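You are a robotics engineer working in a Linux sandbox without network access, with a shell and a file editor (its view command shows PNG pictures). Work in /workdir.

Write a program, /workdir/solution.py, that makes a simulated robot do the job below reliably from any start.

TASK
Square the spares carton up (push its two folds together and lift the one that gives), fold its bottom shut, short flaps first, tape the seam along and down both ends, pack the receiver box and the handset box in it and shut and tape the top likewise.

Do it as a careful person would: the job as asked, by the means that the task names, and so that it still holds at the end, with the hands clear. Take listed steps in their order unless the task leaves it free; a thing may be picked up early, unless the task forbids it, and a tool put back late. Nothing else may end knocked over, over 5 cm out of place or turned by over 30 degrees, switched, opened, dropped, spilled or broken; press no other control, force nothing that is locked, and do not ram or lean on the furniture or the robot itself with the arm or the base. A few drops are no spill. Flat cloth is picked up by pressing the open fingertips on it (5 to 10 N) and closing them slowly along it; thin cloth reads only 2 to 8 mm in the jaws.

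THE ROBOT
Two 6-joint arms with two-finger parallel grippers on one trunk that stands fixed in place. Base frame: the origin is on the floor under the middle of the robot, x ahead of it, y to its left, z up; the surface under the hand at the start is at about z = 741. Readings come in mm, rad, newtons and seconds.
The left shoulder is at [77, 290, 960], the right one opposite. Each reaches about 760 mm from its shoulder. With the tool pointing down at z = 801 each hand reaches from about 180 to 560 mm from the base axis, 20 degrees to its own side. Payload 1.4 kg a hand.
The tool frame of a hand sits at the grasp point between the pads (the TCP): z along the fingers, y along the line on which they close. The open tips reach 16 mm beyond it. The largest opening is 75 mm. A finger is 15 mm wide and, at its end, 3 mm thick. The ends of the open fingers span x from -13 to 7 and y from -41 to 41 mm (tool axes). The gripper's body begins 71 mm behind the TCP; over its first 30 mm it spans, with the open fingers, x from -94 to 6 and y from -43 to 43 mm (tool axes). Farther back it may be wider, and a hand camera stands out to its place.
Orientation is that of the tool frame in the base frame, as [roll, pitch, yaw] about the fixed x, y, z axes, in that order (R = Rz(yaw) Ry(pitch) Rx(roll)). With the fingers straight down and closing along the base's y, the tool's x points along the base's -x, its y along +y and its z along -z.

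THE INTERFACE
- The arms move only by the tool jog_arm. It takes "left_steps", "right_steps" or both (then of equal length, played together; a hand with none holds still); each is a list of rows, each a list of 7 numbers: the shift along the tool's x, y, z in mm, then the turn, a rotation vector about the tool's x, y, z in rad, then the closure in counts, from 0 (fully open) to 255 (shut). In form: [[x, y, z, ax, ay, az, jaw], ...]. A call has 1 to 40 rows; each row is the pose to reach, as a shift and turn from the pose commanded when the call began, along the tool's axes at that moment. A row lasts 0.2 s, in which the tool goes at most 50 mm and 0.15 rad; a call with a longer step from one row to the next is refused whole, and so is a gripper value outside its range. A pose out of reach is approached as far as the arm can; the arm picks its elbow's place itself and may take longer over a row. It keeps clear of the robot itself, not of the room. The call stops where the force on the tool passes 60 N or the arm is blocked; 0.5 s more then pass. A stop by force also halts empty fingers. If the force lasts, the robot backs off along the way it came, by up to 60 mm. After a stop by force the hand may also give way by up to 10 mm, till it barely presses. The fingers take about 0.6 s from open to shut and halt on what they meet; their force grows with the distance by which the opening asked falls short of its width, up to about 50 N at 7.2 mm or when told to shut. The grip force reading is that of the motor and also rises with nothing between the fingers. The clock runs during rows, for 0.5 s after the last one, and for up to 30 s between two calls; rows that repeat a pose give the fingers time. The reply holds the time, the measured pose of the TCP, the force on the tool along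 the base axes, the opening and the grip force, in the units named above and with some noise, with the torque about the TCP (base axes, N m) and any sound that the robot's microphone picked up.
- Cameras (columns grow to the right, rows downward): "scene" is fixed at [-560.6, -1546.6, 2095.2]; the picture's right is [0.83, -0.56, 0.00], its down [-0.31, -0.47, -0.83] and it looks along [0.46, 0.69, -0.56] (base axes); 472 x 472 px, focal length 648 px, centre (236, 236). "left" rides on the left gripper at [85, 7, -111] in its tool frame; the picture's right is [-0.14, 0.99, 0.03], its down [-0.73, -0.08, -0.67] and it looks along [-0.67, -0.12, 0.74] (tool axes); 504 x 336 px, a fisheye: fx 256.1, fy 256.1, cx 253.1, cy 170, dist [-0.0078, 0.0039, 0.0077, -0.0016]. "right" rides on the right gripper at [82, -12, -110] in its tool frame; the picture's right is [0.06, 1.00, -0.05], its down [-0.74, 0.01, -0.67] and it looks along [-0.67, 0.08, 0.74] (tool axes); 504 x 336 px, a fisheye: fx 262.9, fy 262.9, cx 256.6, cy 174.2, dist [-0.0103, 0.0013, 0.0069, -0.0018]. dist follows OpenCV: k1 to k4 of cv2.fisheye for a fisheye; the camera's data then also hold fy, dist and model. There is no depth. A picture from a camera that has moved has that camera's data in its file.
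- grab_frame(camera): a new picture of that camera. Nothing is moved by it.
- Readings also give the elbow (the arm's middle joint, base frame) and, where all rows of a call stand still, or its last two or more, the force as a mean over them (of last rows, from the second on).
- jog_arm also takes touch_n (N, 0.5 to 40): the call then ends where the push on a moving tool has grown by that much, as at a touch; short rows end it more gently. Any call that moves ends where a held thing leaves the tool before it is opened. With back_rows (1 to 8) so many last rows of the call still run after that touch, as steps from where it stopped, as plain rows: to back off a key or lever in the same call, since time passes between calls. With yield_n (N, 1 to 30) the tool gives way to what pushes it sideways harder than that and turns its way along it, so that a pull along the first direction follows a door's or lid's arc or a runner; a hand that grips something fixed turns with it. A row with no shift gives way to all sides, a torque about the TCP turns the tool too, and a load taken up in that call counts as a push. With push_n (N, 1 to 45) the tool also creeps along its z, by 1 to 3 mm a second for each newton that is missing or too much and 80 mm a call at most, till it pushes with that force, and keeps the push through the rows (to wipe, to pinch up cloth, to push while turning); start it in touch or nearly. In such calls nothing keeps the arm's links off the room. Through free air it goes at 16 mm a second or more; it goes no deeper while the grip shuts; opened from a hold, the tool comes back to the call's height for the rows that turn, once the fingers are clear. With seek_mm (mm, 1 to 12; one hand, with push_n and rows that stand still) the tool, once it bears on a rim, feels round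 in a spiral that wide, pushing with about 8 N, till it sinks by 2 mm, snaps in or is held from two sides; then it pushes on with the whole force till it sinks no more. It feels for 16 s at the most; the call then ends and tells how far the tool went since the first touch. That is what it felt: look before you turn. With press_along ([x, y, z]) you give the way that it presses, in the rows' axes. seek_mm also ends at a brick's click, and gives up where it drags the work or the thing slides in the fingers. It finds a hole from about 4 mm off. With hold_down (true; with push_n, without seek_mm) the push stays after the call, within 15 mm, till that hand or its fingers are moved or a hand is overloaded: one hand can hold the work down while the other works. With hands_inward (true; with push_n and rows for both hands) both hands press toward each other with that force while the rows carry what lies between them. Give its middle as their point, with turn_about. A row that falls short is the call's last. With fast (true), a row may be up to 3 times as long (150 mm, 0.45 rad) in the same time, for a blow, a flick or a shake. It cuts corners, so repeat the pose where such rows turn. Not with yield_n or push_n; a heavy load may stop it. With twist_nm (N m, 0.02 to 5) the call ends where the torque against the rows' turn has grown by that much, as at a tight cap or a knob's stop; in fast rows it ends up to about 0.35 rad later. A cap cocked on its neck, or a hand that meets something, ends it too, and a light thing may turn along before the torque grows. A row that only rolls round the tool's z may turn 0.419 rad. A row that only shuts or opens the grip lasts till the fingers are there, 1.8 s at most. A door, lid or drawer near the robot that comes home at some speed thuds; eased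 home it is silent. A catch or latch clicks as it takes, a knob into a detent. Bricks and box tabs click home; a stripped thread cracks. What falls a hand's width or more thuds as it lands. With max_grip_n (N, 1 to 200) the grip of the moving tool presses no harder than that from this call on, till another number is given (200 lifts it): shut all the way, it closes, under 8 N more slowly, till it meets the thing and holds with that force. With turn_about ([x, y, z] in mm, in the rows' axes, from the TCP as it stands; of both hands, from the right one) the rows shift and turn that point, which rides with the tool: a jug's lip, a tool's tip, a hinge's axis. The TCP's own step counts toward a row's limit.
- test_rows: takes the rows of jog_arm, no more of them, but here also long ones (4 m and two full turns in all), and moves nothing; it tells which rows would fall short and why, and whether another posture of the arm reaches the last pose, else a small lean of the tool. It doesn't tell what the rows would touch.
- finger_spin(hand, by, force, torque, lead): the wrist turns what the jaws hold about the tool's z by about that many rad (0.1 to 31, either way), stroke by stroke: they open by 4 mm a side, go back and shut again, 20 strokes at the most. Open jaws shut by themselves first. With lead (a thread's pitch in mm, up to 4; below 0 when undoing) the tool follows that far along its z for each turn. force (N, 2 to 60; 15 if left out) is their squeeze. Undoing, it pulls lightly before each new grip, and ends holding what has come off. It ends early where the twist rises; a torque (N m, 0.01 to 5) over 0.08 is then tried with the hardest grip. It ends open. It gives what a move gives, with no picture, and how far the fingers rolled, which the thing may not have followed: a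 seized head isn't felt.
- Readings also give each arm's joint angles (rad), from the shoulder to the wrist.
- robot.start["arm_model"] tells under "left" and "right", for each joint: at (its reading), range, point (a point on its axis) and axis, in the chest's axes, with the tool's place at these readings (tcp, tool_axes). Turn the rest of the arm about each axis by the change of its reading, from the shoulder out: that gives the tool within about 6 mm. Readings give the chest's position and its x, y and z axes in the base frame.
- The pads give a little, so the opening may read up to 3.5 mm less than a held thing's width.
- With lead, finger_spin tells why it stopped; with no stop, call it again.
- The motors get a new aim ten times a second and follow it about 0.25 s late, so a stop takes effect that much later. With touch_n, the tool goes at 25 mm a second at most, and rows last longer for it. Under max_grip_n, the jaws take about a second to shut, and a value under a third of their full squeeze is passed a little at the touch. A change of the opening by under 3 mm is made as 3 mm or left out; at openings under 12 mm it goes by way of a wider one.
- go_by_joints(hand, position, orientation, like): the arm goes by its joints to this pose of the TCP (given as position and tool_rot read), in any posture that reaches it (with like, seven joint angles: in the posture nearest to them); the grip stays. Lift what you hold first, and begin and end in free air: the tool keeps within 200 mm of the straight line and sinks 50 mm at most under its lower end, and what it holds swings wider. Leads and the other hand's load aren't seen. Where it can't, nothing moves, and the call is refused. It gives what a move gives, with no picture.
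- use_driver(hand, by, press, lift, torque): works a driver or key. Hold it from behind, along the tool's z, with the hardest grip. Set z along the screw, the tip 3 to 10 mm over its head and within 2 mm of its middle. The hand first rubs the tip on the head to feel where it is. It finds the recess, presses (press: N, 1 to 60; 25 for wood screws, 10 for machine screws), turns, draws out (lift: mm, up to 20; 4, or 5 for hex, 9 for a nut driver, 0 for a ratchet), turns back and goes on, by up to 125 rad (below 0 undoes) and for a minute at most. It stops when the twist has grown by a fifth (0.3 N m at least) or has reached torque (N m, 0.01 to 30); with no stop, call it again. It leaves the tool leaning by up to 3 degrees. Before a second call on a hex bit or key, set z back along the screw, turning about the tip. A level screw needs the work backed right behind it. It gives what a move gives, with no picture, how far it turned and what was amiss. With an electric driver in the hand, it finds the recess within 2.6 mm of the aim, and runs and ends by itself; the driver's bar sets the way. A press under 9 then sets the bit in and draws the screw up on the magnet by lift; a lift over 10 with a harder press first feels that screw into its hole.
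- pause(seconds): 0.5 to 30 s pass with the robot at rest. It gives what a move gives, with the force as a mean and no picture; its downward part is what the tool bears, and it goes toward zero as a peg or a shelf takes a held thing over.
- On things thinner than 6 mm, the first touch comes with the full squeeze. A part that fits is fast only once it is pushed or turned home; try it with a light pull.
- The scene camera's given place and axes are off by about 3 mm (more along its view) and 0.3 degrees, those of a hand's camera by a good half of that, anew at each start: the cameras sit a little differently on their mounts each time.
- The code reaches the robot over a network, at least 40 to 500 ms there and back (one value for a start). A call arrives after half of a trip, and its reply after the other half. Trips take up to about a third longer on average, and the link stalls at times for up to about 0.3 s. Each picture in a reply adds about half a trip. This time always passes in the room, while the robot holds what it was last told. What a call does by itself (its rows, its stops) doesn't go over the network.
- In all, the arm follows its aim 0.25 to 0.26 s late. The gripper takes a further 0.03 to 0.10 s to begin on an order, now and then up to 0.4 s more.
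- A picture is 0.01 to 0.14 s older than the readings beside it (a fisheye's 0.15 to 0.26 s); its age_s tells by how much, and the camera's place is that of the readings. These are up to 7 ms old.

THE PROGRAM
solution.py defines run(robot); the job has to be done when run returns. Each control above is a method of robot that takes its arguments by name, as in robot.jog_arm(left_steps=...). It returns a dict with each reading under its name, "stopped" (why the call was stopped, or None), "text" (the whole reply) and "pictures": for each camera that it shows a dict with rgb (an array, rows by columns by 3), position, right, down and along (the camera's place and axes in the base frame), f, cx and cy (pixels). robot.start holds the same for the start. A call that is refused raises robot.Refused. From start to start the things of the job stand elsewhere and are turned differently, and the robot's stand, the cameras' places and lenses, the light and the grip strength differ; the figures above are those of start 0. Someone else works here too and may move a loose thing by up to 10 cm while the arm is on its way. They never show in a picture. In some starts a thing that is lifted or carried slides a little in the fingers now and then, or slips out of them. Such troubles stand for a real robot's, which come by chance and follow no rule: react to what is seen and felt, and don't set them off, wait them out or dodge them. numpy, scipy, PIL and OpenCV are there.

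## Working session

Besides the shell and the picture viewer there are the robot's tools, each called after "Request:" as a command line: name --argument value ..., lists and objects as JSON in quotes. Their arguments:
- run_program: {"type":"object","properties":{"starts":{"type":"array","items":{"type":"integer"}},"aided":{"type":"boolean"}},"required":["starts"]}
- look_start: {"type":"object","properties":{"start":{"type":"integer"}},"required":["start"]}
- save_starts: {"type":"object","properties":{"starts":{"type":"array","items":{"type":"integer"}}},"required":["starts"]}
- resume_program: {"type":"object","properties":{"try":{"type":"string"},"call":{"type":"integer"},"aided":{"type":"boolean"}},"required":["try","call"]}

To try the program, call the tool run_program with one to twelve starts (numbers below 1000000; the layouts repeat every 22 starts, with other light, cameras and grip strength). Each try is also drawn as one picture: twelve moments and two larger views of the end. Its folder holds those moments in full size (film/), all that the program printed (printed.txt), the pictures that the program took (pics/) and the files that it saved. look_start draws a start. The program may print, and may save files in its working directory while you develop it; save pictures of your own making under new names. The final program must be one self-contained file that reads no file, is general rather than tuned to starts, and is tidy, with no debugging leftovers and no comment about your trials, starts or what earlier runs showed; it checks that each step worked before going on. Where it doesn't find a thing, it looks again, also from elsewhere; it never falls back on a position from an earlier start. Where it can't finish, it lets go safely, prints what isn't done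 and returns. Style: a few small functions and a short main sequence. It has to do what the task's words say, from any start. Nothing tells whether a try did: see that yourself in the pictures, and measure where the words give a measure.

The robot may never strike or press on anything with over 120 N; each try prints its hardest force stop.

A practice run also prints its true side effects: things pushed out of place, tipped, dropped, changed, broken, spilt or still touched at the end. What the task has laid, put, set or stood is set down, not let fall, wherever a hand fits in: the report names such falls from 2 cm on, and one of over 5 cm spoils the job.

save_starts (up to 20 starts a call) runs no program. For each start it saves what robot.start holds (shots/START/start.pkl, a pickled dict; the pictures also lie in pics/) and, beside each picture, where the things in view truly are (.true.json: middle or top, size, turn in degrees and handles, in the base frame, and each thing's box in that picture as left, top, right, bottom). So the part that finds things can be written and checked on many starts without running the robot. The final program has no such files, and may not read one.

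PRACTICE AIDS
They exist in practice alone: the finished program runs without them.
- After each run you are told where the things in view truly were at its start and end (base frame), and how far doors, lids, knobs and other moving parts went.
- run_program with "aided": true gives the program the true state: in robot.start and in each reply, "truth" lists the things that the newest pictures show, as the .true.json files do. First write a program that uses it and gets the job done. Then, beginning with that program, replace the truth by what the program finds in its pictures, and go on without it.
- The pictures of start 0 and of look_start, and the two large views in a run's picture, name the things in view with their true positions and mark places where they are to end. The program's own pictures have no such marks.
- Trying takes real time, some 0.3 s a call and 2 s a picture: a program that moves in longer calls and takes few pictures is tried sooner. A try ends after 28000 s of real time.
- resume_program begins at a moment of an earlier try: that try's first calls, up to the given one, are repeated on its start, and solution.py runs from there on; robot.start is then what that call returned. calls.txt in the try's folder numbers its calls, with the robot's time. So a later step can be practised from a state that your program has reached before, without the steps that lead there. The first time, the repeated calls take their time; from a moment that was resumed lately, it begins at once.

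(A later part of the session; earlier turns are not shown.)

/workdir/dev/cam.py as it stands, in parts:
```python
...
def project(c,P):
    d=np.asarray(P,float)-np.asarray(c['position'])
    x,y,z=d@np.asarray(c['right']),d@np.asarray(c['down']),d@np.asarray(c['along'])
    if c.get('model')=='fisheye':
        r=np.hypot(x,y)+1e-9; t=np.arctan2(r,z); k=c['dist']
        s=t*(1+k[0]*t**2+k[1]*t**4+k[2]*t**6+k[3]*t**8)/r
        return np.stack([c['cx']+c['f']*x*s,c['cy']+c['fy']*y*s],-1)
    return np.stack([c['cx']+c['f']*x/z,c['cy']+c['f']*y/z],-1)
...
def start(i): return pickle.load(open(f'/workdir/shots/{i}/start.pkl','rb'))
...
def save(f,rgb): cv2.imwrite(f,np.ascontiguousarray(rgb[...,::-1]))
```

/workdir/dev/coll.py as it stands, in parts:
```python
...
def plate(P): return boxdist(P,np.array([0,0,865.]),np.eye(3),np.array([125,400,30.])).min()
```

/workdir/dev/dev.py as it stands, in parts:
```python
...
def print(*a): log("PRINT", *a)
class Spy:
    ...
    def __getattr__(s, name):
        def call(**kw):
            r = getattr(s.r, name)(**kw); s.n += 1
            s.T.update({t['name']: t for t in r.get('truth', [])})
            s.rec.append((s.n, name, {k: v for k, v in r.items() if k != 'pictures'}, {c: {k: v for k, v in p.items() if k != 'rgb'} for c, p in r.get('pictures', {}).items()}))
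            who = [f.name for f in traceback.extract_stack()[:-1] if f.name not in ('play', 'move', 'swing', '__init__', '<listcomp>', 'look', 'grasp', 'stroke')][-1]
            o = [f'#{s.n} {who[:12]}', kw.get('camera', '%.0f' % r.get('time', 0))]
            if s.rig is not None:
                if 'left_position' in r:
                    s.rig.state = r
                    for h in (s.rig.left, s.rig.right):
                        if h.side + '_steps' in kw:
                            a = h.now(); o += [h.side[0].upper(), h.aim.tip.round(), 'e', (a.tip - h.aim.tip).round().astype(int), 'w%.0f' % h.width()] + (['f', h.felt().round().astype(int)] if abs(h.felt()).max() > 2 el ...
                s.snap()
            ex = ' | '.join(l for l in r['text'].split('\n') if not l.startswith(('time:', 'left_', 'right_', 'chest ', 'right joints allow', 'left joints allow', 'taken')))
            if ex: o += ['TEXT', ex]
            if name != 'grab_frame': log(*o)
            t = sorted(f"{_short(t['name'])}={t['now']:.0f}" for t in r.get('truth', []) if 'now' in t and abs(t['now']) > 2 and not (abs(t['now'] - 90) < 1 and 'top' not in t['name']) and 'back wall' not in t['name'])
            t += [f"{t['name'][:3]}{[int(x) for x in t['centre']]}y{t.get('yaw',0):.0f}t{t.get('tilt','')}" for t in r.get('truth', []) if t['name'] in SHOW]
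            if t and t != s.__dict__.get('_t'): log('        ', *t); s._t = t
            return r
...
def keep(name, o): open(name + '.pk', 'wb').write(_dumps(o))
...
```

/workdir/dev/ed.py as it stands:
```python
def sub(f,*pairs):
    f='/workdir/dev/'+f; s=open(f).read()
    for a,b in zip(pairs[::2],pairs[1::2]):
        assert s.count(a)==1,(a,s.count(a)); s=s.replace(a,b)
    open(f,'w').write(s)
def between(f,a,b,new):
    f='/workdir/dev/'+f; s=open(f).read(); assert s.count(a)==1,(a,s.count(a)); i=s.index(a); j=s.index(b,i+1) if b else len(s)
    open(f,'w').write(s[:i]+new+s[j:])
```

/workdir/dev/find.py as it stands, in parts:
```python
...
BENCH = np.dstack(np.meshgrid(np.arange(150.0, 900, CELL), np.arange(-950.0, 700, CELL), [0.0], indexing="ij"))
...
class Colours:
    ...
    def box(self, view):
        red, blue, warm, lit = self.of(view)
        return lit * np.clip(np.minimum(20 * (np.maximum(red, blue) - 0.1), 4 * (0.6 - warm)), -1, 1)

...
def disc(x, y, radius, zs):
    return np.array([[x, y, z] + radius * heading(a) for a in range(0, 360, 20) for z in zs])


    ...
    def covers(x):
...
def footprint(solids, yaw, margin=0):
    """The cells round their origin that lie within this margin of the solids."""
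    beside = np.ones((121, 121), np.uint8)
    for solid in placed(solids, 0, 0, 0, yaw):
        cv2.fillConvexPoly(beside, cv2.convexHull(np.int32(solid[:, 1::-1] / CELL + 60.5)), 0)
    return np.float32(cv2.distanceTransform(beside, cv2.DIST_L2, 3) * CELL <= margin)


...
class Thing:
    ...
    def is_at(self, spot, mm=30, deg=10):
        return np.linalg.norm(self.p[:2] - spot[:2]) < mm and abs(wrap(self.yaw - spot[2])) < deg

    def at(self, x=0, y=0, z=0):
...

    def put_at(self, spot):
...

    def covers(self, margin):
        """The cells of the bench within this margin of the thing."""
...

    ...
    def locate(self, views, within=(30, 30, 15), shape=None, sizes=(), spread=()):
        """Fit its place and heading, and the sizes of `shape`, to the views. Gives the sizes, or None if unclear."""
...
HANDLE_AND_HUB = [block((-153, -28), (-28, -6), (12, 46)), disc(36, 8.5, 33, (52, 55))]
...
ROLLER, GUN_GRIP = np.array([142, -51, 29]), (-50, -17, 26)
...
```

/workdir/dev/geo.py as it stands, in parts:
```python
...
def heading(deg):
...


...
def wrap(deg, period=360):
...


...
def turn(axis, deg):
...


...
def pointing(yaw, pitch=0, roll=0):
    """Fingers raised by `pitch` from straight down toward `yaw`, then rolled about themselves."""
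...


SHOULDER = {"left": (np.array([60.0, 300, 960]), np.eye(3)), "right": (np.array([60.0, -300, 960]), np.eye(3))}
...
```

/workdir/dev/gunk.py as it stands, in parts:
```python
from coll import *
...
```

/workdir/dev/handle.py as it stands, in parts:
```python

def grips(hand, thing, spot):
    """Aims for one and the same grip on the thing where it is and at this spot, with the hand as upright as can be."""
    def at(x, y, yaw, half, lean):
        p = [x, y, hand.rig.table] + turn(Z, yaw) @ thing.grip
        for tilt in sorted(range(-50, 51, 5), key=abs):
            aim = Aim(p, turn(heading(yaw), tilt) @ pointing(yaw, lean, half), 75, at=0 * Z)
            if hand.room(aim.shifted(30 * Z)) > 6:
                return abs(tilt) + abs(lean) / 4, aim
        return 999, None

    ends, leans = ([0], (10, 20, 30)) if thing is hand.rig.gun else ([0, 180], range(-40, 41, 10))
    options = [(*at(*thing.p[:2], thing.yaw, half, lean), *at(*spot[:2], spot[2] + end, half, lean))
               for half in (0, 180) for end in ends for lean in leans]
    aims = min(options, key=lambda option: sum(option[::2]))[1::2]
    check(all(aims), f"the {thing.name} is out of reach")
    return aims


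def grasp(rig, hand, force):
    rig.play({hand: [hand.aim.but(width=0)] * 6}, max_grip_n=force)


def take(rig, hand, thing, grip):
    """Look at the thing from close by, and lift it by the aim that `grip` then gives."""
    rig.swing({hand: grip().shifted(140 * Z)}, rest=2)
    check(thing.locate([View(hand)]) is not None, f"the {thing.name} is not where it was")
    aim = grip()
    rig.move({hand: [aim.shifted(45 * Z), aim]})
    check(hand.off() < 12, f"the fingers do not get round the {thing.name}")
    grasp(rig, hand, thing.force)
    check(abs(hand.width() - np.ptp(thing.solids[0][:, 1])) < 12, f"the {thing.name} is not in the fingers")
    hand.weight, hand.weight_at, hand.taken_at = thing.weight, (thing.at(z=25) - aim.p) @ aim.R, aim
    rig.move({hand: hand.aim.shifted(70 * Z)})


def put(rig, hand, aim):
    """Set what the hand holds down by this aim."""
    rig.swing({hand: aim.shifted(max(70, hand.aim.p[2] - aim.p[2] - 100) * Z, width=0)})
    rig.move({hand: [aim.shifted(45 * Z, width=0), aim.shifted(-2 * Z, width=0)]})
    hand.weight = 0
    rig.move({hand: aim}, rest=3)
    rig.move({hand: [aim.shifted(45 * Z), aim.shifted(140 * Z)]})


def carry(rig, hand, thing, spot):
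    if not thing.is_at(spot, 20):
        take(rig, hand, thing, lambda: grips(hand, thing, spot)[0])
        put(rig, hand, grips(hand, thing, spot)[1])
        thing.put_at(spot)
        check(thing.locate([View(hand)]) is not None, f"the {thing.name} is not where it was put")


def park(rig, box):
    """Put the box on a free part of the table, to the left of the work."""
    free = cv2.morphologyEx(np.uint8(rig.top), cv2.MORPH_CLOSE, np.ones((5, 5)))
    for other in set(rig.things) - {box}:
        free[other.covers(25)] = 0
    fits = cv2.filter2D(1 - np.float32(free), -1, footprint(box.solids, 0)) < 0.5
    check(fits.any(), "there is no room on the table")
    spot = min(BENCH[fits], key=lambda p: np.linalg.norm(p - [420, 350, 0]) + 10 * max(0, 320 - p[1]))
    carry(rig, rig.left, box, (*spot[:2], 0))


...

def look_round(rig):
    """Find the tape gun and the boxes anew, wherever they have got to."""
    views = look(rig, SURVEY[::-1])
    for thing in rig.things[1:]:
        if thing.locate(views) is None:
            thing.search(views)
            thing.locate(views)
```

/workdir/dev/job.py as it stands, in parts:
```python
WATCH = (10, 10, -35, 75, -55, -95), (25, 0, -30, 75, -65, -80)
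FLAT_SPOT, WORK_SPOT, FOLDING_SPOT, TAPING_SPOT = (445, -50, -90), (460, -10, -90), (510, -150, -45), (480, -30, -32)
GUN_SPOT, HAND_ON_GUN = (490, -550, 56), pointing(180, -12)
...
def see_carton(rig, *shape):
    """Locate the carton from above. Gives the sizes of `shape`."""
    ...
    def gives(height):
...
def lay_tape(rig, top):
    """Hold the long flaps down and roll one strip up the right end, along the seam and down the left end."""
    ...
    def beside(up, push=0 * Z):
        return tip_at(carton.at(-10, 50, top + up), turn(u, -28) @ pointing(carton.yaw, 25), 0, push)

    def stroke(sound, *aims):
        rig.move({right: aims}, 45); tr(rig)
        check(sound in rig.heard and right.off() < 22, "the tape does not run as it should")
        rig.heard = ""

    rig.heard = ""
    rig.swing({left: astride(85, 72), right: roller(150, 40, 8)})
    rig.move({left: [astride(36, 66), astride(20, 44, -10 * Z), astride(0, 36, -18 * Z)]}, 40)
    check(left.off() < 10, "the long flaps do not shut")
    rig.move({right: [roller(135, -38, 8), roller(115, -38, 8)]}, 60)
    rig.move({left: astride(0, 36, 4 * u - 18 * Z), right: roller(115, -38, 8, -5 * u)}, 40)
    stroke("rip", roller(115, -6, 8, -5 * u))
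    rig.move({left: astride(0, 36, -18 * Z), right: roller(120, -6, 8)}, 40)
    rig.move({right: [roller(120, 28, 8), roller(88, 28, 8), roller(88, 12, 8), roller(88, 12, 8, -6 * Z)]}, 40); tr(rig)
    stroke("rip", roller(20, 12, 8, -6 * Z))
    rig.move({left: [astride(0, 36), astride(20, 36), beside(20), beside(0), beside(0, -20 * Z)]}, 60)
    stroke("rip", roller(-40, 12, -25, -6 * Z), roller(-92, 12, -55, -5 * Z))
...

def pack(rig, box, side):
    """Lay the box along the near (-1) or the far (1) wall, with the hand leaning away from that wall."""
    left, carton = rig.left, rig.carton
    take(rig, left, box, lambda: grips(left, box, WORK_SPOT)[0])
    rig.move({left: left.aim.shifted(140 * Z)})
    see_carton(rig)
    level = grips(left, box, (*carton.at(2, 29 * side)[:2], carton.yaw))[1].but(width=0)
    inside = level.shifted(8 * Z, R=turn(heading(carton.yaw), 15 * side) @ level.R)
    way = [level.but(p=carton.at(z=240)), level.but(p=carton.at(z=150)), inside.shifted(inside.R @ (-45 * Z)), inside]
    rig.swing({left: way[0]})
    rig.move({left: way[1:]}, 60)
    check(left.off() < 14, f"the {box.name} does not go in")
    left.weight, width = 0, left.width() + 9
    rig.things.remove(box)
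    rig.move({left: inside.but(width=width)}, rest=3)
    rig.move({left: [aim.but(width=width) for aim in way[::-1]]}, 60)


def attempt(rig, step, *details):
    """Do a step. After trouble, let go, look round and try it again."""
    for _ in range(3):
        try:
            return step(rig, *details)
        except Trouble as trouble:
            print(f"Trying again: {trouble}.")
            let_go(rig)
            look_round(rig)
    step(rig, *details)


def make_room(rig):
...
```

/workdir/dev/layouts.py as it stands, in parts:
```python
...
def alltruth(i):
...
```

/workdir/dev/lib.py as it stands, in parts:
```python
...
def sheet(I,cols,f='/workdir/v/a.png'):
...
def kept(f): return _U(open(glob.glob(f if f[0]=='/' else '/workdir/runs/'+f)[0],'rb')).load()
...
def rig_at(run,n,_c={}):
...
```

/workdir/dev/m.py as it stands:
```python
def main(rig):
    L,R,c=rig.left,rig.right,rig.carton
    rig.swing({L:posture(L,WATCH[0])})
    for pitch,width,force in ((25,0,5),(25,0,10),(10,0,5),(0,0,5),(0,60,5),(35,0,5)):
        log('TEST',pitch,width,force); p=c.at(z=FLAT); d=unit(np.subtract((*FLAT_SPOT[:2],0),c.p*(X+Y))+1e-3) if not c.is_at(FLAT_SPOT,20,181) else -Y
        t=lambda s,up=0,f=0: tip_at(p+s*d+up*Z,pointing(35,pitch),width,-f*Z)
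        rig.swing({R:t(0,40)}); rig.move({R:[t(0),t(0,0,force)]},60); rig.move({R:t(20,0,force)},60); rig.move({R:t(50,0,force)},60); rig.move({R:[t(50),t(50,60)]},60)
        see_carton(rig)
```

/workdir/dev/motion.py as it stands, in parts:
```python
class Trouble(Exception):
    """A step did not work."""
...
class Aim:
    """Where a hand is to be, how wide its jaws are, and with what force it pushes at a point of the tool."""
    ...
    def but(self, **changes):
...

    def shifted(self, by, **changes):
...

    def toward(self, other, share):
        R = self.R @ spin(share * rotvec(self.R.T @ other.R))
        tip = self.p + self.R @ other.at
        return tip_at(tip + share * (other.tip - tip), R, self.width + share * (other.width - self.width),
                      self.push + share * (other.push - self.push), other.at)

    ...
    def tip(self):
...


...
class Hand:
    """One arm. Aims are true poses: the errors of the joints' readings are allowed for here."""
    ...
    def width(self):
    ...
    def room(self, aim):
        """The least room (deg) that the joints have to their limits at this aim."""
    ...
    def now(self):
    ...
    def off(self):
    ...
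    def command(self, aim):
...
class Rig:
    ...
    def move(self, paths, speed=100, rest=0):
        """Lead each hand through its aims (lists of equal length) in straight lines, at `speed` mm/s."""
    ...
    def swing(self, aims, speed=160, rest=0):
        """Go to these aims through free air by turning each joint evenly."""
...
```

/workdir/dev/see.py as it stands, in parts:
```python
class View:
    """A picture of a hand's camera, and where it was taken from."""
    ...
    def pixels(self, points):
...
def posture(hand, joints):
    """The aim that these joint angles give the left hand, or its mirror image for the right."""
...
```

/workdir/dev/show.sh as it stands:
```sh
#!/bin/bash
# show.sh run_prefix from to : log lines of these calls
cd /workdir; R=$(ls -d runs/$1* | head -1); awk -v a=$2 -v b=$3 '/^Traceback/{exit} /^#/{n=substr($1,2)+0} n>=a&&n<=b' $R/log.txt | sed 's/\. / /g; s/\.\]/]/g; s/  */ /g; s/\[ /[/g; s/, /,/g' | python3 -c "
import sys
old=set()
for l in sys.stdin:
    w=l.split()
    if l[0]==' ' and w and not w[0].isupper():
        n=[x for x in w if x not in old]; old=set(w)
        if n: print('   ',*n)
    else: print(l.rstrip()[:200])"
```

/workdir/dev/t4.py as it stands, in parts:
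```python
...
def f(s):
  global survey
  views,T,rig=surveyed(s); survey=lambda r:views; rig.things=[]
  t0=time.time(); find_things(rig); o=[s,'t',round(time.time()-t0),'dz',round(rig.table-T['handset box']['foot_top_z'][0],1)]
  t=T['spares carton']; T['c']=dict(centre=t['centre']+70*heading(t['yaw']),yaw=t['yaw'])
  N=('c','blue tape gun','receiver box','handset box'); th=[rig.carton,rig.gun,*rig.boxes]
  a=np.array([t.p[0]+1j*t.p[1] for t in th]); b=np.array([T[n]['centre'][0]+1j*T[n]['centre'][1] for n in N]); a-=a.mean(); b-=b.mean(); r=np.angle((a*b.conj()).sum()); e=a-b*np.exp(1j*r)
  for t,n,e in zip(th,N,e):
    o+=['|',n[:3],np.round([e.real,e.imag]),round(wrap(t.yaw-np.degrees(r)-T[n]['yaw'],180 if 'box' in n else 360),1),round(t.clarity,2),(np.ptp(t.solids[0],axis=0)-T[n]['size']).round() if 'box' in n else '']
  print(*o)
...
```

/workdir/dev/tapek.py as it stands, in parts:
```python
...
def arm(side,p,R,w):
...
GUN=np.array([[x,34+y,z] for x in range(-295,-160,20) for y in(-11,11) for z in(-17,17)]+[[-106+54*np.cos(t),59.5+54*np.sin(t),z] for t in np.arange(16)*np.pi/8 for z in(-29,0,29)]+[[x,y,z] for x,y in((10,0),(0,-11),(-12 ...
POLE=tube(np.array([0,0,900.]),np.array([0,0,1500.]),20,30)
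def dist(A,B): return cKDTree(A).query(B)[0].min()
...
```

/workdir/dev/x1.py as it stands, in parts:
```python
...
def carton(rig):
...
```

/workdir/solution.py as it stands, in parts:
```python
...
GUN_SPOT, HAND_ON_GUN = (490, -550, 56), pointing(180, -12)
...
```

```bash
cd /workdir; dev/show.sh 079_start14 188 202; dev/show.sh 079_start14 338 348
```

```text
#188 lay_tape 486 L [434 -15 989] e [0 1 -2] w72 R [606 -135 944] e [1 1 0] w22
    bB=45 fB=43 lB=92 lW=87 rB=94 rW=87 spa[432,-99,854]y-37t90 rec[444,445,751]y-2t0 han[447,358,748]y177t0 blu[661,-172,1074]y120t93
#189 lay_tape 492 L [434 -15 904] e [-2 -2 3] w38 f [0 0 -19]
    spa[432,-98,854]y-38t90 blu[660,-172,1073]y120t93
#190 lay_tape 495 R [578 -115 866] e [0 0 -4] w22
    blu[625,-156,997]y119t93
#191 lay_tape 498 L [434 -15 904] e [0 -2 5] w37 f [4 -2 -19] R [578 -115 866] e [0 0 -3] w22 f [-4 2 1] TEXT heard: rip
    blu[624,-156,997]y119t93
#192 lay_tape 499 R [578 -115 898] e [-1 -2 -7] w22 f [-4 3 1] TEXT heard: rip
    blu[624,-157,1024]y125t92
 ROLLER in carton [117 4] z -16 in gun [1 -8 -0]
#193 lay_tape 502 L [434 -15 904] e [-2 -3 3] w37 f [1 0 -19] R [582 -118 898] e [-6 1 -2] w22
    blu[625,-158,1030]y123t93
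#194 lay_tape 506 R [556 -99 916] e [4 1 2] w22 f [-1 -1 -6] TEXT heard: rip
    blu[604,-139,1053]y111t94
 ROLLER in carton [93 9] z 12 in gun [1 -8 -1]
#195 lay_tape 509 R [500 -60 916] e [16 -4 3] w22 f [-1 -1 -6] TEXT heard: rip
    blu[557,-102,1055]y97t95
 ROLLER in carton [37 12] z 12 in gun [1 -8 -4]
#196 lay_tape 517 L [504 -2 904] e [0 -1 3] w0 f [0 1 -21]
    blu[557,-102,1055]y99t95
#197 lay_tape 525 R [408 4 916] e [5 -6 4] w22 f [-1 0 -5] TEXT the left forearm leant on something,up to 7 N | heard: rip,rip,rip,rip,rip
    blu[344,63,1038]y-33t93
 ROLLER in carton [-77 9] z 11 in gun [-1 -3 -16]
#198 lay_tape 527 R [389 17 894] e [16 -16 23] w22 f [-7 0 6] TEXT right hand out of reach,approached as far as the arm can: row 7 (row 7: the arm would meet the other arm; short by 5.0 mm and 0.017 r
    blu[341,67,1038]y-33t92
#199 anchor 528
    blu[341,66,1037]y-33t91
PRINT Trying again: a move was stopped.
WHERE tape:lay_tape(rig,top) lay_tape:rig.move({right: [roller(-92,18,-55),roller(-130,18,-55
#201 let_go 531 L [504 -3 907] e [-3 -3 6] w20
    bT=3 spa[433,-96,854]y-38t90
#202 let_go 533 L [501 15 1001] e [0 0 3] w20
    spa[433,-97,854]y-38t90
#338 take 783 R [478 -600 897] e [0 0 -3] w75
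 SEEN tape gun [494.2 -547.4] 56.3 err [29.2 -7.4] 3.3 clarity 0.84
#340 take 786 R [481 -598 757] e [-1 -1 2] w75
#341 take 788 R [481 -598 757] e [-2 -1 1] w22
#342 take 790 R [481 -598 827] e [-2 -2 -1] w22
    lB=92 lW=87 spa[432,-97,854]y-38t90 rec[444,445,751]y-2t0 han[447,358,748]y177t0 blu[466,-540,829]y53t0
#343 tape 792 R [421 -538 947] e [-1 0 -1] w22
    blu[404,-476,950]y53t0
#344 see_carton 794 L [442 167 1273] e [5 2 -10] w0
 SEEN carton [484.1 -48 ] -35.5 err [5.1 -6 ] 1.9 clarity 0.85
#346 lay_tape 802 L [435 -13 989] e [1 5 -9] w72 f [-1 1 2] R [606 -135 944] e [0 3 2] w22
    blu[656,-174,1078]y136t91
#347 lay_tape 808 L [435 -13 904] e [-12 9 -2] w36 f [3 -1 -20]
    bT=3 spa[433,-96,854]y-38t90 blu[656,-174,1079]y135t91
PRINT Trying again: the long flaps do not shut.
WHERE tape:lay_tape(rig,top) lay_tape:check(left.off() < 10,"the long flaps do not shut")
    rB=94
```

```bash
cd /workdir; for s in 0 13 14 18; do grep -E "^#|SEEN carton" runs/079_start$s/log.txt | grep -B1 -E "lay_tape.*w72" | grep SEEN; done
cd dev; cat > t8.py <<'E'
"""clearances in lay_tape for carton poses"""
exec(open('/workdir/dev/lib.py').read())
from tapek import arm,plate,dist,POLE,GUN
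import inspect
def tr(r): pass
def check(*a): pass
Hand.off=lambda s:0
SRC=inspect.getsource(lay_tape)
def keyposes(rig,top):
    K=[]
    def mv(paths,*a,**k):
        paths={h:list(np.ravel(w)) for h,w in paths.items()}
        for i in range(len(next(iter(paths.values())))):
            for h,w in paths.items(): h.aim=w[i]
            K.append((rig.left.aim,rig.right.aim))
    rig.move=rig.swing=mv; lay_tape(rig,top); return K
def clear(rig,top,which=None):
    o=[]; L,R=rig.hands
    for i,(a,b) in enumerate(keyposes(rig,top)):
        if which and i not in which: continue
        rl,rr=L.room(a),R.room(b)
        if min(rl,rr)<0: o.append([rl,rr,0,0,0,0]); continue
        A,B=arm('left',a.p,a.R,round(a.width,-1))[0],arm('right',b.p,b.R,20)[0]
        G=b.p+(GUN+ROLLER-GUN_GRIP)@HAND_ON_GUN@b.R.T
        ca,cb=arm('left',*L.command(a),round(a.width,-1)),arm('right',*R.command(b),20)
        o.append([min(rl,ca[1]),min(rr,cb[1]),dist(A,np.vstack([B,G])),dist(ca[0],cb[0]),min(dist(B,POLE),dist(cb[0],POLE)),plate(np.vstack([B,cb[0]]))])
    return np.array(o)
if __name__=='__main__':
  for run,n in (('079_start14',187),('079_start0',202),('079_start0',361),('079_start13',342),('079_start13',501),('079_start18',192)):
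    rig=rig_at(run,n); c=rig.carton; top=173 if np.vstack(c.solids)[:,2].max()>190 else 104; o=clear(rig,top); print(run,c.p.round(),round(c.yaw),top,o.min(0).round(),o.argmin(0))
    if n==187: print(o.T.round().astype(int))
E
python3 t8.py
```

```text
   SEEN carton [482.2 -41.2] -32.6 err [ 0.2 -9.7] -4.5 clarity 0.86
   SEEN carton [483.8 -40.4] -31.8 err [ 25.3 -38.9] -17.6 clarity 0.85
   SEEN carton [480.5 -40.1] -31.8 err [ 1.  -5.1] -1.6 clarity 0.85
   SEEN carton [483.4 -49. ] -34.8 err [ 5.4 -5.5] 2.4 clarity 0.84
   SEEN carton [484.1 -48. ] -35.5 err [ 5.1 -6. ] 1.9 clarity 0.85
   SEEN carton [484.9 -39.9] -32.2 err [ 1.9 -2.4] -1.6 clarity 0.87
079_start14 [484. -48. 731.] -35 173 [-9. -5.  0.  0.  0.  0.] [30 33 30 30 30 30]
[[ 37  49  46  46  46  46  52  52  46  46  46  46  46  46  57  52  28  34  30  30  30  30  30  30  30  25  25  25  30  34  -9  16  16  17]
 [ 16  16  16  16  36  38  32  32  37  37  40  40  41  47  47  47  47  47  47  58  48  49  52  49  48  48  44  47  47  48  48  48  66  -5]
 [190 183 181 174 174 155 155 151 156 151 119 121 121  56  56  57  26  25  25  20  30  29  25  26  32  32  34  29  33  37   0 188 146   0]
 [198 198 213 230 208 189 135 142 198 201 172 169 166 102  82  80  52  58 119  63  56  33  19  40  43  52  57  55  42  60   0 179 162   0]
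 [255 255 255 255 253 253 252 252 253 253 251 251 252 249 249 249 249 249 249 213  95  95  65  65  76  76  76 136 132 112   0 112 112   0]
 [ 38  38  38  38  43  45  45  45  45  44  47  48  47  53  53  53  53  53  53  60  62  63  62  59  60  60  57  62  62  63   0  63  60   0]]
079_start0 [480. -39. 740.] -33 173 [17. -3.  0.  0.  0.  0.] [31 33 33 33 33 33]
079_start0 [480. -42. 740.] -33 104 [17. 20. 20. 64. 54. 40.] [31 26 19 22 22 33]
079_start13 [480. -30. 743.] -32 173 [ 11. -19.   0.   0.   0.   0.] [30 33  0  0  0  0]
079_start13 [481. -39. 743.] -32 104 [13. 20. 20. 56. 53. 38.] [31 26 19 22 23 33]
079_start18 [484. -38. 734.] -32 173 [  7. -17.   0.   0.   0.   0.] [30 33  0  0  0  0]
```

```bash
cd /workdir; dev/show.sh 079_start0 211 218 | grep '^#' | cut -c1-120;  dev/show.sh 079_start18 203 206 | grep '^#' | cut -c1-120
cd dev; cat > t9.py <<'E'
from t8 import *
import t8
from multiprocessing import Pool
rig=rig_at('079_start0',202); c=rig.carton
for h in rig.hands: h.zero=0*h.zero; h.shoulder=SHOULDER[h.side]
def score(P,v=False):
    x,y,yaw,hu,lean,pitch,end=P
    exec(SRC.replace('carton.at(-10, 50,',f'carton.at({hu}, 52,').replace('turn(u, -28) @ pointing(carton.yaw, 25)',f'turn(u, -{lean}) @ pointing(carton.yaw, {pitch})').replace('-55',str(end)),t8.__dict__)
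    o=[]
    for top,d in ((173,1),(173,-1),(104,1),(104,-1)):
        c.put_at((x+3*d,y-8*d,yaw-4*d)); o.append(clear(rig,top,(0,3,5,13,16,18,19,20,21,22,23,26,27)).min(0))
    o=np.min(o,0)
    if v: print(np.round(P),o.round())
    return -min(4*o[0],4*o[1],o[2],o[3]-10,o[4]+10,o[5]+20)
if __name__=='__main__':
    score((482,-40,-32,-10,28,25,-55),1)
    for end in (-55,):
        r=differential_evolution(score,[(440,520),(-110,20),(-40,-15),(-50,20),(20,50),(0,40),(end,end+.01)],popsize=6,maxiter=14,workers=8,updating='deferred',polish=False,seed=1)
        for i in np.argsort(r.population_energies)[:6]: score(r.population[i],1)
E
nproc; time python3 t9.py
```

```text
#211 lay_tape 554 L [498 8 913] e [-2 -4 1] w0 f [0 1 -20]
#212 lay_tape 562 R [402 10 925] e [2 -5 1] w22 f [0 0 -5] TEXT heard: rip,rip,rip,rip,rip
#213 lay_tape 566 R [383 23 903] e [-1 2 -5] w22
#214 lay_tape 568 L [498 8 913] e [0 -3 1] w0 f [-4 4 -20] R [383 23 903] e [-1 2 -3] w22 f [3 -3 1] TEXT heard: rip
#215 lay_tape 569 R [383 23 871] e [0 4 -1] w22 f [3 -3 1] TEXT heard: rip
#216 lay_tape 572 R [383 23 871] e [-2 4 2] w22 f [6 -2 -2] TEXT heard: snap
#217 lay_tape 574 L [498 8 913] e [0 -2 1] w0 f [0 1 -20] R [379 26 871] e [-3 -1 -1] w22
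#218 lay_tape 578 L [498 8 993] e [0 -2 3] w0 R [358 39 871] e [-3 -3 -5] w22
#203 lay_tape 522 R [388 21 897] e [-3 5 -1] w22
#204 lay_tape 525 L [503 8 907] e [-1 0 3] w0 f [-3 2 -21] R [388 21 897] e [-2 6 -1] w22 f [4 -3 0] TEXT heard: rip
#205 lay_tape 526 R [388 21 865] e [-2 6 0] w22 f [5 -3 0] TEXT heard: rip
#206 lay_tape 529 R [388 21 865] e [-5 4 -2] w22 f [5 -3 0] TEXT heard: snap
2
[482 -40 -32 -10  28  25 -55] [ 14. -28.   0.   0.   0.   0.]
[452. -93. -37.  -8.  49.  30. -55.] [26. 19. 28. 65. 36. 35.]
[ 457. -107.  -39.   -7.   49.   31.  -55.] [16. 19. 27. 62. 43. 40.]
[451. -75. -35.  -8.  50.  31. -55.] [29. 19. 27. 70. 32. 31.]
[ 458. -101.  -36.   -7.   49.   32.  -55.] [24. 15. 27. 72. 50. 38.]
[456. -93. -36.  -6.  50.  35. -55.] [26. 18. 27. 74. 44. 36.]
[447. -80. -36.  -8.  47.  30. -55.] [29. 19. 27. 67. 29. 29.]
real	1m50.603s
user	3m35.939s
sys	0m0.180s
```

```bash
cd /workdir/dev; python3 - <<'E'
from t9 import *
for P in ((452,-90,-36,-8,40,30,-55),(452,-75,-33,-8,40,30,-55),(455,-60,-32,-8,40,30,-55),(455,-60,-32,-8,35,28,-55),(455,-60,-32,-8,28,25,-55),(455,-60,-32,-20,35,28,-55),(455,-60,-32,-8,35,28,-50)): score(P,1)
score((455,-60,-32,-8,38,28,-55))
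for top,d in ((173,1),(104,1),(173,-1)):
    c.put_at((455+3*d,-60-8*d,-32-4*d)); print(clear(rig,top).T[[0,1,2,4]].round().astype(int))
E
```

```text
[452 -90 -36  -8  40  30 -55] [27. 18. 27. 62. 39. 33.]
[452 -75 -33  -8  40  30 -55] [28. 10. 27. 71. 40. 30.]
[455 -60 -32  -8  40  30 -55] [30. -4.  0.  0.  0.  0.]
[455 -60 -32  -8  35  28 -55] [29. -4.  0.  0.  0.  0.]
[455 -60 -32  -8  28  25 -55] [21. -4.  0.  0.  0.  0.]
[455 -60 -32 -20  35  28 -55] [30. -4.  0.  0.  0.  0.]
[455 -60 -32  -8  35  28 -50] [29. -4.  0.  0.  0.  0.]
[[ 30  41  39  39  39  39  45  45  39  39  39  39  39  39  49  45  38  42  36  36  36  36  36  36  36  30  30  30  36  42  19  13  13  13]
 [ 30  30  30  30  32  33  28  28  33  33  35  35  36  42  42  42  42  42  42  52  40  41  44  40  39  39  35  38  39  40  40  40  60  20]
 [190 183 181 174 174 155 155 151 156 151 119 121 121  56  56  57  27  27  27  27  40  41  45  40  42  42  48  41  43  52  43 186 176 413]
 [254 254 254 254 253 253 252 252 253 253 252 252 252 250 250 250 250 250 250 212  72  73  41  40  53  53  54 121 116  93  93  93  93 255]]
[[ 46  56  54  53  53  53  59  59  53  53  53  53  53  53  63  59  48  48  49  49  49  49  49  49  49  44  44  44  49  48  40  13  13  13]
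 [ 31  31  31  31  32  33  28  28  33  33  35  35  36  42  42  42  42  42  42  38  30  32  35  30  29  31  22  29  29  30  30  30  46  31]
 [190 183 181 174 174 155 155 151 156 151 119 121 121  56  56  57  27  27  27  27  40  41  45  40  42  42  48  41  43  52  43 192 184 425]
 [254 254 254 254 254 253 253 252 253 253 252 252 252 252 252 252 252 252 252 212  73  73  40  41  54  54  53 121 117  93  93  93  93 254]]
[[ 30  42  45  50  39  39  45  45  39  39  39  39  39  39  49  45  51  52  46  46  46  46  46  46  46  40  40  40  46  52  38  13  13  13]
 [ -4  -4  -4  -4  28  29  23  23  28  28  30  30  31  36  36  36  36  36  36  51  33  35  37  33  32  32  27  34  34  35  35  35  56 -17]
 [  0   0   0   0 174 155 155 151 156 151 119 121 121  56  56  57  27  27  27  27  40  41  45  40  42  42  48  41  43  52  43 188 181   0]
 [  0   0   0   0 253 252 252 252 253 253 251 251 251 251 251 251 251 251 251 217  76  76  38  38  53  53  53 128 123  99  99  99  99   0]]
```

```bash
cd /workdir/dev; python3 - <<'E'
from t9 import *
for P in ((465,-85,-36,-8,38,28,-55),(465,-95,-38,-8,38,28,-55),(470,-100,-39,-8,38,28,-55),(460,-90,-37,-8,38,28,-55)): score(P,1)
from cam import start
from layouts import alltruth
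print([k for k in alltruth(5)])
E
cat layouts.py | head -30; ls ../v | head -40
```

```text
[465 -85 -36  -8  38  28 -55] [13. 10. 27. 52. 46. 38.]
[465 -95 -38  -8  38  28 -55] [-9. 18.  0.  0.  0.  0.]
[ 470 -100  -39   -8   38   28  -55] [-19.  18.   0.   0.   0.   0.]
[460 -90 -37  -8  38  28 -55] [12. 19. 27. 51. 42. 40.]
['spares carton', 'receiver box', 'spares carton inside', 'handset box', 'spares carton front bottom flap', 'spares carton left bottom flap', 'spares carton back bottom flap', 'spares carton left wall', 'spares carton back wall', 'spares carton left top flap', 'spares carton front top flap', 'spares carton back top flap', 'spares carton right bottom flap', 'spares carton right wall', 'spares carton right top flap']
from cam import *
from geo import *
import sys
def rect(c,yaw,a0,a1,b):
    u,v=heading(yaw)[:2],heading(yaw+90)[:2]; c=np.array(c[:2])
    return np.array([c+a0*u-b*v,c+a1*u-b*v,c+a1*u+b*v,c+a0*u+b*v])
def alltruth(i):
    T={}
    for d in glob.glob('/workdir/shots/*'):
        n=int(d.split('/')[-1])
        if n%22==i: T.update(truth(n))
    return T
if __name__=='__main__':
  ims=[]; s=0.2
  for i in range(22):
    T=alltruth(i); im=np.full((200,290,3),255,np.uint8)
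    px=lambda P:np.round(np.c_[(550-P[:,1])*s,(980-P[:,0])*s]).astype(np.int32)
    for y in range(-800,501,100): cv2.line(im,*px(np.array([[0,y],[1000,y]])).tolist(),(170,170,170) if y==0 else (232,232,232))
    for x in range(0,1000,100): cv2.line(im,*px(np.array([[x,-900],[x,550]])).tolist(),(170,170,170) if x==500 else (232,232,232))
    o=[i]
    for n,col in(('spares carton',(190,130,70)),('receiver box',(0,0,200)),('handset box',(0,160,160)),('blue tape gun',(255,100,0)),('carton leaflet',(90,90,90))):
        if n not in T: continue
        t=T[n]; a,b=t['size'][0]/2,t['size'][1]/2
        P=rect(t['centre'],t['yaw'],-100,240,120) if n=='spares carton' else rect(t['centre'],t['yaw'],-a,a,b)
        cv2.polylines(im,[px(P)],True,col); cv2.circle(im,px((P[1:2]+P[2:3])/2)[0].tolist(),2,col,-1)
        o+=[n[:3],[int(x) for x in t['centre'][:2]],int(t['yaw'])]
    print(*o)
    cv2.putText(im,str(i),(3,15),0,.5,(0,0,0)); im[:,-1]=0; im[-1]=0; ims.append(im)
  ims+=[ims[0]*0]*3
  save('../v/layouts.png',np.vstack([np.hstack(ims[i:i+5]) for i in range(0,25,5)]))
a.png
b.png
layouts.png
s0.png
scenes0.png
scenes1.png
scenes2.png
scenes3.png
```

```bash
cd /workdir/dev; python3 - <<'E'
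from cam import *
from layouts import alltruth
I=[]
for s in range(22):
    p=start(s)['pictures']['scene']; z=alltruth(s)['handset box']['foot_top_z'][0]
    G=np.dstack(np.meshgrid(np.arange(700,100,-5.),np.arange(600,-700,-5.),[z],indexing='ij'))-p['position']
    d=G@np.array(p['along']); m=np.dstack([p['cx']+p['f']*(G@np.array(p['right']))/d,p['cy']+p['f']*(G@np.array(p['down']))/d]).astype(np.float32)
    im=cv2.remap(p['rgb'],m,None,cv2.INTER_LINEAR); im[60,::3]=(255,0,0); im[80,::3]=(0,255,0); cv2.putText(im,str(s),(2,14),0,.5,(255,0,255),2); I.append(im)
I+=[0*I[0]]*2
save('../v/a.png',np.vstack([np.hstack(I[i:i+4]) for i in range(0,24,4)]))
E
```

```text
(no output)
```

View /workdir/v/a.png

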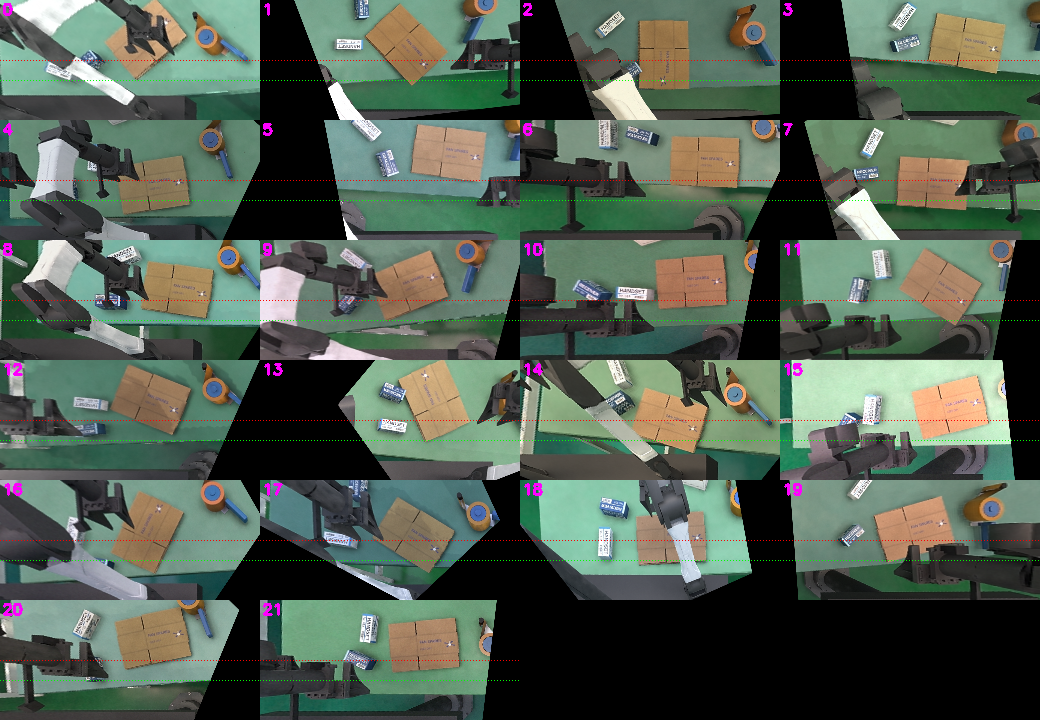

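```bash
cd /workdir/dev; python3 - <<'E'
from ed import *
sub('motion.py','''    def toward(self''','''    def back(self, mm, **changes):
        return self.shifted(-mm * self.R[:, 2], **changes)

    def toward(self''')
between('handle.py','def grips','def grasp','''def grips(hand, thing, spot):
    """Aims for one and the same grip on the thing where it is and at this spot, with the hand as upright as can be."""
    def at(x, y, yaw, half, lean):
        p = [x, y, hand.rig.table] + turn(Z, yaw) @ thing.grip
        for tilt in sorted(range(-20, 21, 5), key=abs):
            aim = Aim(p, turn(heading(yaw), tilt) @ pointing(yaw, lean, half), 75, at=0 * Z)
            if hand.room(aim.shifted(30 * Z)) > 6:
                return abs(tilt) + abs(lean) / 4, aim
        return np.inf, None

    ends, leans = ([0], (10, 20, 30, 40)) if thing is hand.rig.gun else ([0, 180], range(-40, 51, 10))
    options = [(*at(*thing.p[:2], thing.yaw, half, lean), *at(*spot[:2], spot[2] + end, half, lean))
               for half in (0, 180) for end in ends for lean in leans]
    return min(options, key=lambda option: sum(option[::2]))[1::2]


''')
between('handle.py','def take','def look_round','''def take(rig, hand, thing, grip):
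    """Look at the thing from close by, and lift it by the aim that `grip` then gives."""
    rig.swing({hand: grip().shifted(140 * Z)}, rest=2)
    check(thing.locate([View(hand)]) is not None and grip(), f"the {thing.name} is not where it was")
    aim = grip()
    rig.swing({hand: aim.back(45).shifted(70 * Z)})
    rig.move({hand: [aim.back(45), aim]})
    check(hand.off() < 12, f"the fingers do not get round the {thing.name}")
    grasp(rig, hand, thing.force)
    check(abs(hand.width() - np.ptp(thing.solids[0][:, 1])) < 12, f"the {thing.name} is not in the fingers")
    hand.weight, hand.weight_at, hand.taken_at = thing.weight, (thing.at(z=25) - aim.p) @ aim.R, aim
    rig.move({hand: hand.aim.shifted(70 * Z)})


def put(rig, hand, aim):
    """Set what the hand holds down by this aim."""
    rig.swing({hand: aim.shifted(max(70, hand.aim.p[2] - aim.p[2] - 100) * Z, width=0)})
    rig.move({hand: [aim.shifted(30 * Z, width=0), aim.shifted(-2 * Z, width=0)]})
    hand.weight = 0
    rig.move({hand: aim}, rest=3)
    rig.move({hand: [aim.back(45), aim.shifted(140 * Z)]})


def carry(rig, hand, thing, spot):
    if not thing.is_at(spot, 20):
        check(all(grips(hand, thing, spot)), f"the {thing.name} is out of reach")
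        rig.swing({other: posture(other, ASIDE) for other in rig.hands if other is not hand})
        take(rig, hand, thing, lambda: grips(hand, thing, spot)[0])
        put(rig, hand, grips(hand, thing, spot)[1] or hand.taken_at)
        thing.put_at(spot)
        check(thing.locate([View(hand)]) is not None, f"the {thing.name} is not where it was put")


def free_spot(rig, box, near):
    """The spot nearest to this point where the box lies on the table, clear of the other things."""
    free = cv2.morphologyEx(np.uint8(rig.top), cv2.MORPH_CLOSE, np.ones((5, 5)))
    for other in set(rig.things) - {box}:
        free[other.covers(25)] = 0
    fits = cv2.filter2D(1 - np.float32(free), -1, footprint(box.solids, 0)) < 0.5
    check(fits.any(), "there is no room on the table")
    return min(BENCH[fits], key=lambda p: np.linalg.norm(p[:2] - near) + 10 * max(0, near[1] - 30 - p[1]))


def park(rig, box):
    """Put the box to the left of the work. The right hand passes it on if the left cannot reach it."""
    if not all(grips(rig.left, box, free_spot(rig, box, PARKING))):
        carry(rig, rig.right, box, free_spot(rig, box, BETWEEN_HANDS))
    carry(rig, rig.left, box, free_spot(rig, box, PARKING))


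def let_go(rig):
    """Take the hands off the work, and put back what they carry."""
    for hand in rig.hands:
        hand.weight *= hand.width() > 8
        aim = hand.now().but(push=0 * Z, width=0 if hand.weight else max(hand.width(), 20))
        rig.move({hand: aim}, rest=2)
        aim = aim.back(0 if hand.weight else 30)
        rig.move({hand: [aim, aim.shifted(max(0, rig.table + 270 - aim.tip[2]) * Z)]})
    for hand in rig.hands:
        if hand.weight:
            put(rig, hand, hand.taken_at)


''')
sub('handle.py','''

def grips''','''

ASIDE = 15, -10, 5, 75, 0, 0
PARKING, BETWEEN_HANDS = (420, 350), (420, -20)


def grips''')
between('job.py','def pack','def attempt','''def pack(rig, box, side):
    """Lay the box along the near (-1) or the far (1) wall, with the hand leaning away from that wall."""
    left, carton = rig.left, rig.carton

    def grip():
        return Aim(box.at(*box.grip), pointing(wrap(box.yaw, 180), 10), 75, at=0 * Z)

    def inside(up, aside, width=0):
        R = turn(heading(carton.yaw), 15 * side * aside) @ pointing(carton.yaw, 10)
        return Aim(carton.at(10, 33 * side * aside, up), R, width, at=0 * Z)

    if left.room(grip()) < 8:
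        park(rig, box)
    take(rig, left, box, grip)
    rig.move({left: left.aim.shifted(140 * Z)})
    see_carton(rig)
    way = (240, 0), (100, 0), (88, 1), (44, 1)
    rig.swing({left: inside(*way[0])})
    for done, step in enumerate(way[1:]):
        rig.move({left: inside(*step)}, 60)
        if left.off() > 14:
            rig.move({left: [inside(*step) for step in way[done::-1]]}, 60)
            raise Trouble(f"the {box.name} does not go in")
    left.weight, width = 0, left.width() + 8
    rig.things.remove(box)
    rig.move({left: inside(40, 1, width)}, rest=3)
    rig.move({left: [inside(*step, width) for step in way[-2::-1]]}, 60)


''')
sub('job.py','(480, -30, -32)','(465, -85, -36)','carton.at(-10, 50, top + up), turn(u, -28) @ pointing(carton.yaw, 25)','carton.at(-8, 52, top + up), turn(u, -38) @ pointing(carton.yaw, 28)',
'''    check(left.off() < 10, "the long flaps do not shut")''','''    check(left.now().tip[2] < left.aim.tip[2] + 10, "the long flaps do not shut")''')
open('m.py','w').write('''def main(rig):
    keep('v0',View(rig.right))
    R=rig.right
    for yaw in (30,60):
        rig.move({R:R.aim.but(R=turn(Z,15)@R.aim.R)},rest=2); keep('v%d'%yaw,View(R)); tr(rig)
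''')
E
python3 t6.py 1 3 5 6 8 9 14 16 17 19| cut -c1-200; python3 t7.py | tail -7 | head -3; cd ..; dev/go.sh 079_start14 187
```

```text
1 [478, -117, -137] [490, -550, 56] [657, 108, 4] [475, 170, 89] h:0/0 r:40/40
3 [482, -315, -101] [490, -550, 56] [484, -4, -72] [613, 5, 144] h:40/40 r:10/10
5 [534, -321, -98] [490, -550, 56] [484, -12, 19] [663, 89, -134] h:28/20 r:10/0
(460, -10, -90) (465, -85, -36) ['Sl35+r35 d135', '[460, -10, -51]', 'Sl35+r35 d135', '[460, -10, -66]', 'Sl35+r20 d130', '[460, -10, -90]']
(460, -10, -90) (500, -40, -25) ['Cr35', '[482, -26, -28]', 'Cr35', '[472, -18, -31]', 'Sl10+r35 d88', '[460, -10, -76]', 'Sl35+r35 d159', '[460, -10, -90]']
(460, -10, -90) (460, -10, -42) ['Sl35+r35 d135', '[460, -10, -57]', 'Sl20+r35 d105', '[460, -10, -72]', 'Sl35+r35 d159', '[460, -10, -90]']
EASED 6 right main:rig.move({R:R.aim.but(R=turn(Z,15)@R.aim.R)},rest=Traceback (most recent call last):
  File "/workdir/dev/t6.py", line 32, in <module>
    try: make_room(rig); tidy_up(rig)
         ~~~~~~~~~^^^^^
  File "/workdir/dev/job.py", line 362, in make_room
    attempt(rig, park, box)
    ~~~~~~~^^^^^^^^^^^^^^^^
  File "/workdir/dev/t6.py", line 12, in attempt
    try: step(rig,*a)
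         ~~~~^^^^^^^^
  File "/workdir/dev/handle.py", line 72, in park
    if not all(grips(rig.left, box, free_spot(rig, box, PARKING))):
               ~~~~~^^^^^^^^^^^^^^^^^^^^^^^^^^^^^^^^^^^^^^^^^^^^^
  File "/workdir/dev/t6.py", line 23, in grips
    r=_g(h,t,s); o=f'{t.name[0]}:'+'/'.join('%.0f'%np.degrees(np.arccos(-a.R[2,2])) for a in r)
                                   ~~~~~~~~^^^^^^^^^^^^^^^^^^^^^^^^^^^^^^^^^^^^^^^^^^^^^^^^^^^^
  File "/workdir/dev/t6.py", line 23, in <genexpr>
    r=_g(h,t,s); o=f'{t.name[0]}:'+'/'.join('%.0f'%np.degrees(np.arccos(-a.R[2,2])) for a in r)
                                                                         ^^^
AttributeError: 'NoneType' object has no attribute 'R'
```

Request:
resume_program --try "079_start14" --call 187 --aided true

```text
start 14: the program ran to its end; ended at 484 s after 5 calls; force stops 0; side effects: sp gun is still touched; picture: runs/081_start14/film.png
truly, at the start (base frame, mm): spares carton middle [425.0, -78.0, 734.0], turned -108.0 degrees; receiver box middle [475.0, 101.0, 751.0], turned -59.0 degrees; spares carton inside top [383.0, -64.0, 806.0], turned -108.0 degrees; handset box middle [638.0, 96.0, 748.0], turned -160.0 degrees; blue tape gun middle [472.0, -540.0, 761.0], turned 44.0 degrees; spares carton left bottom flap middle [356.0, -24.0, 740.0], turned to 0.0 degrees (shut 90.0, open 0.0); spares carton left wall middle [434.0, -49.0, 740.0], turned to 2.0 degrees (shut 90.0, open 0.0); spares carton front bottom flap middle [343.0, -51.0, 734.0], turned to 0.0 degrees (shut 90.0, open 0.0); spares carton left top flap middle [513.0, -74.0, 740.0], turned to 0.0 degrees (shut 90.0, open 0.0); spares carton right wall middle [373.0, -240.0, 736.0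], turned to 2.0 degrees (shut 90.0, open 0.0); spares carton right top flap middle [452.0, -265.0, 736.0], turned to -0.0 degrees (shut 90.0, open 0.0); spares carton front top flap middle [507.0, -104.0, 734.0], turned to 0.0 degrees (shut 90.0, open 0.0); spares carton right bottom flap middle [295.0, -215.0, 736.0], turned to -0.0 degrees (shut 90.0, open 0.0); spares carton back wall middle [383.0, -211.0, 743.0], turned to 178.0 degrees (shut 90.0, open 0.0); spares carton back top flap middle [465.0, -237.0, 743.0], turned to 0.0 degrees (shut 90.0, open 0.0); spares carton back bottom flap middle [300.0, -185.0, 743.0], turned to 0.0 degrees (shut 90.0, open 0.0)
truly, at the end (base frame, mm): spares carton middle [432.0, -99.0, 854.0], turned -37.0 degrees; receiver box middle [444.0, 445.0, 751.0], turned -2.0 degrees; spares carton inside top [475.0, -42.0, 898.0], turned -37.0 degrees; handset box middle [447.0, 358.0, 748.0], turned 177.0 degrees; blue tape gun middle [387.0, -472.0, 944.0], turned 74.0 degrees; spares carton back bottom flap middle [508.0, -9.0, 930.0], turned to 45.1 degrees (shut 90.0, open 0.0); spares carton left bottom flap middle [424.0, -5.0, 899.0], turned to 92.2 degrees (shut 90.0, open 0.0); spares carton front bottom flap middle [446.0, -79.0, 930.0], turned to 43.4 degrees (shut 90.0, open 0.0)
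truly, parts that move: spares carton left bottom flap turns from 90 (shut) to 0 (open) degrees: 0 at the start, 0 to 152.7 on the way, 92.2 at the end; spares carton left wall turns from 90 (shut) to 0 (open) degrees: 2 at the start, 2 to 135 on the way, 87.2 at the end; spares carton front bottom flap turns from 90 (shut) to 0 (open) degrees: 0 at the start, -0.5 to 78.7 on the way, 43.4 at the end; spares carton left top flap turns from 90 (shut) to 0 (open) degrees: 0 at the start, 0 to 2.1 on the way, 1.2 at the end; spares carton right wall turns from 90 (shut) to 0 (open) degrees: 2 at the start, 2 to 135 on the way, 87.2 at the end; spares carton right top flap turns from 90 (shut) to 0 (open) degrees: -0 at the start, -0 to -0 on the way, 0 at the end; spares carton front top flap turns from 90 (shut) to 0 (open) degrees: 0 at the start, -1.6 to 1 on the way, 0.4 at the end; spares carton right bottom flap turns from 90 (shut) to 0 (open) degrees: -0 at the start, -0 to 155 on the way, 93.7 at the end
```

```bash
cd /workdir/dev; sed -i "s/for a in r)$/for a in r if a)/" t6.py; python3 t6.py 6 8 9 14 16 17 19| cut -c1-200; python3 - <<'E'
exec(open('lib.py').read())
I=[]
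for n,k in (('v0',188),('v60',192)):
    v=kept(f'081*/{n}.pk'); rig=rig_at('081',k); a=rig.right.now(); G=a.R@HAND_ON_GUN.T
    im=v.rgb.copy()
    for s in HANDLE_AND_HUB+[disc(142,-51,11.5,(4,54))]:
        s=a.p+(s-GUN_GRIP)@G.T; P=np.vstack([np.linspace(x,y,12) for x in s for y in s])
        cv2.polylines(im,[cv2.convexHull(np.int32(v.pixels(P)*16))],True,(255,0,0),1,cv2.LINE_AA,4)
    I+=[im]
sheet(I,2)
E
```

```text
6 [489, -326, -92] [490, -550, 56] [612, -33, 74] [620, 138, 0] h:30/30 r: r:31/30 r:0/0
8 [453, -273, -98] [490, -550, 56] [382, 45, 90] [602, -14, -68] r:0/0 h:40/40
9 [475, -150, -69] [591, -473, -16] [386, 134, -41] [598, 100, 53] r:0/0 h:10/0 t:10/10
14 [403, -144, -108] [472, -540, 44] [475, 101, -59] [638, 96, -160] r:0/0 h:40/40 t:10/10
16 [440, -144, -26] [580, -513, 46] [277, 82, 80] [429, 195, -11] h:0/0 r:0/0 t:11/10 t:10/11
17 [430, -171, -122] [490, -550, 56] [656, 91, 177] [401, 180, 81] h:0/0 r:40/40
19 [449, -50, -74] [503, -358, 2] [424, 266, -47] [661, 218, 143] r:0/0 h:40/40 t:10/10
```

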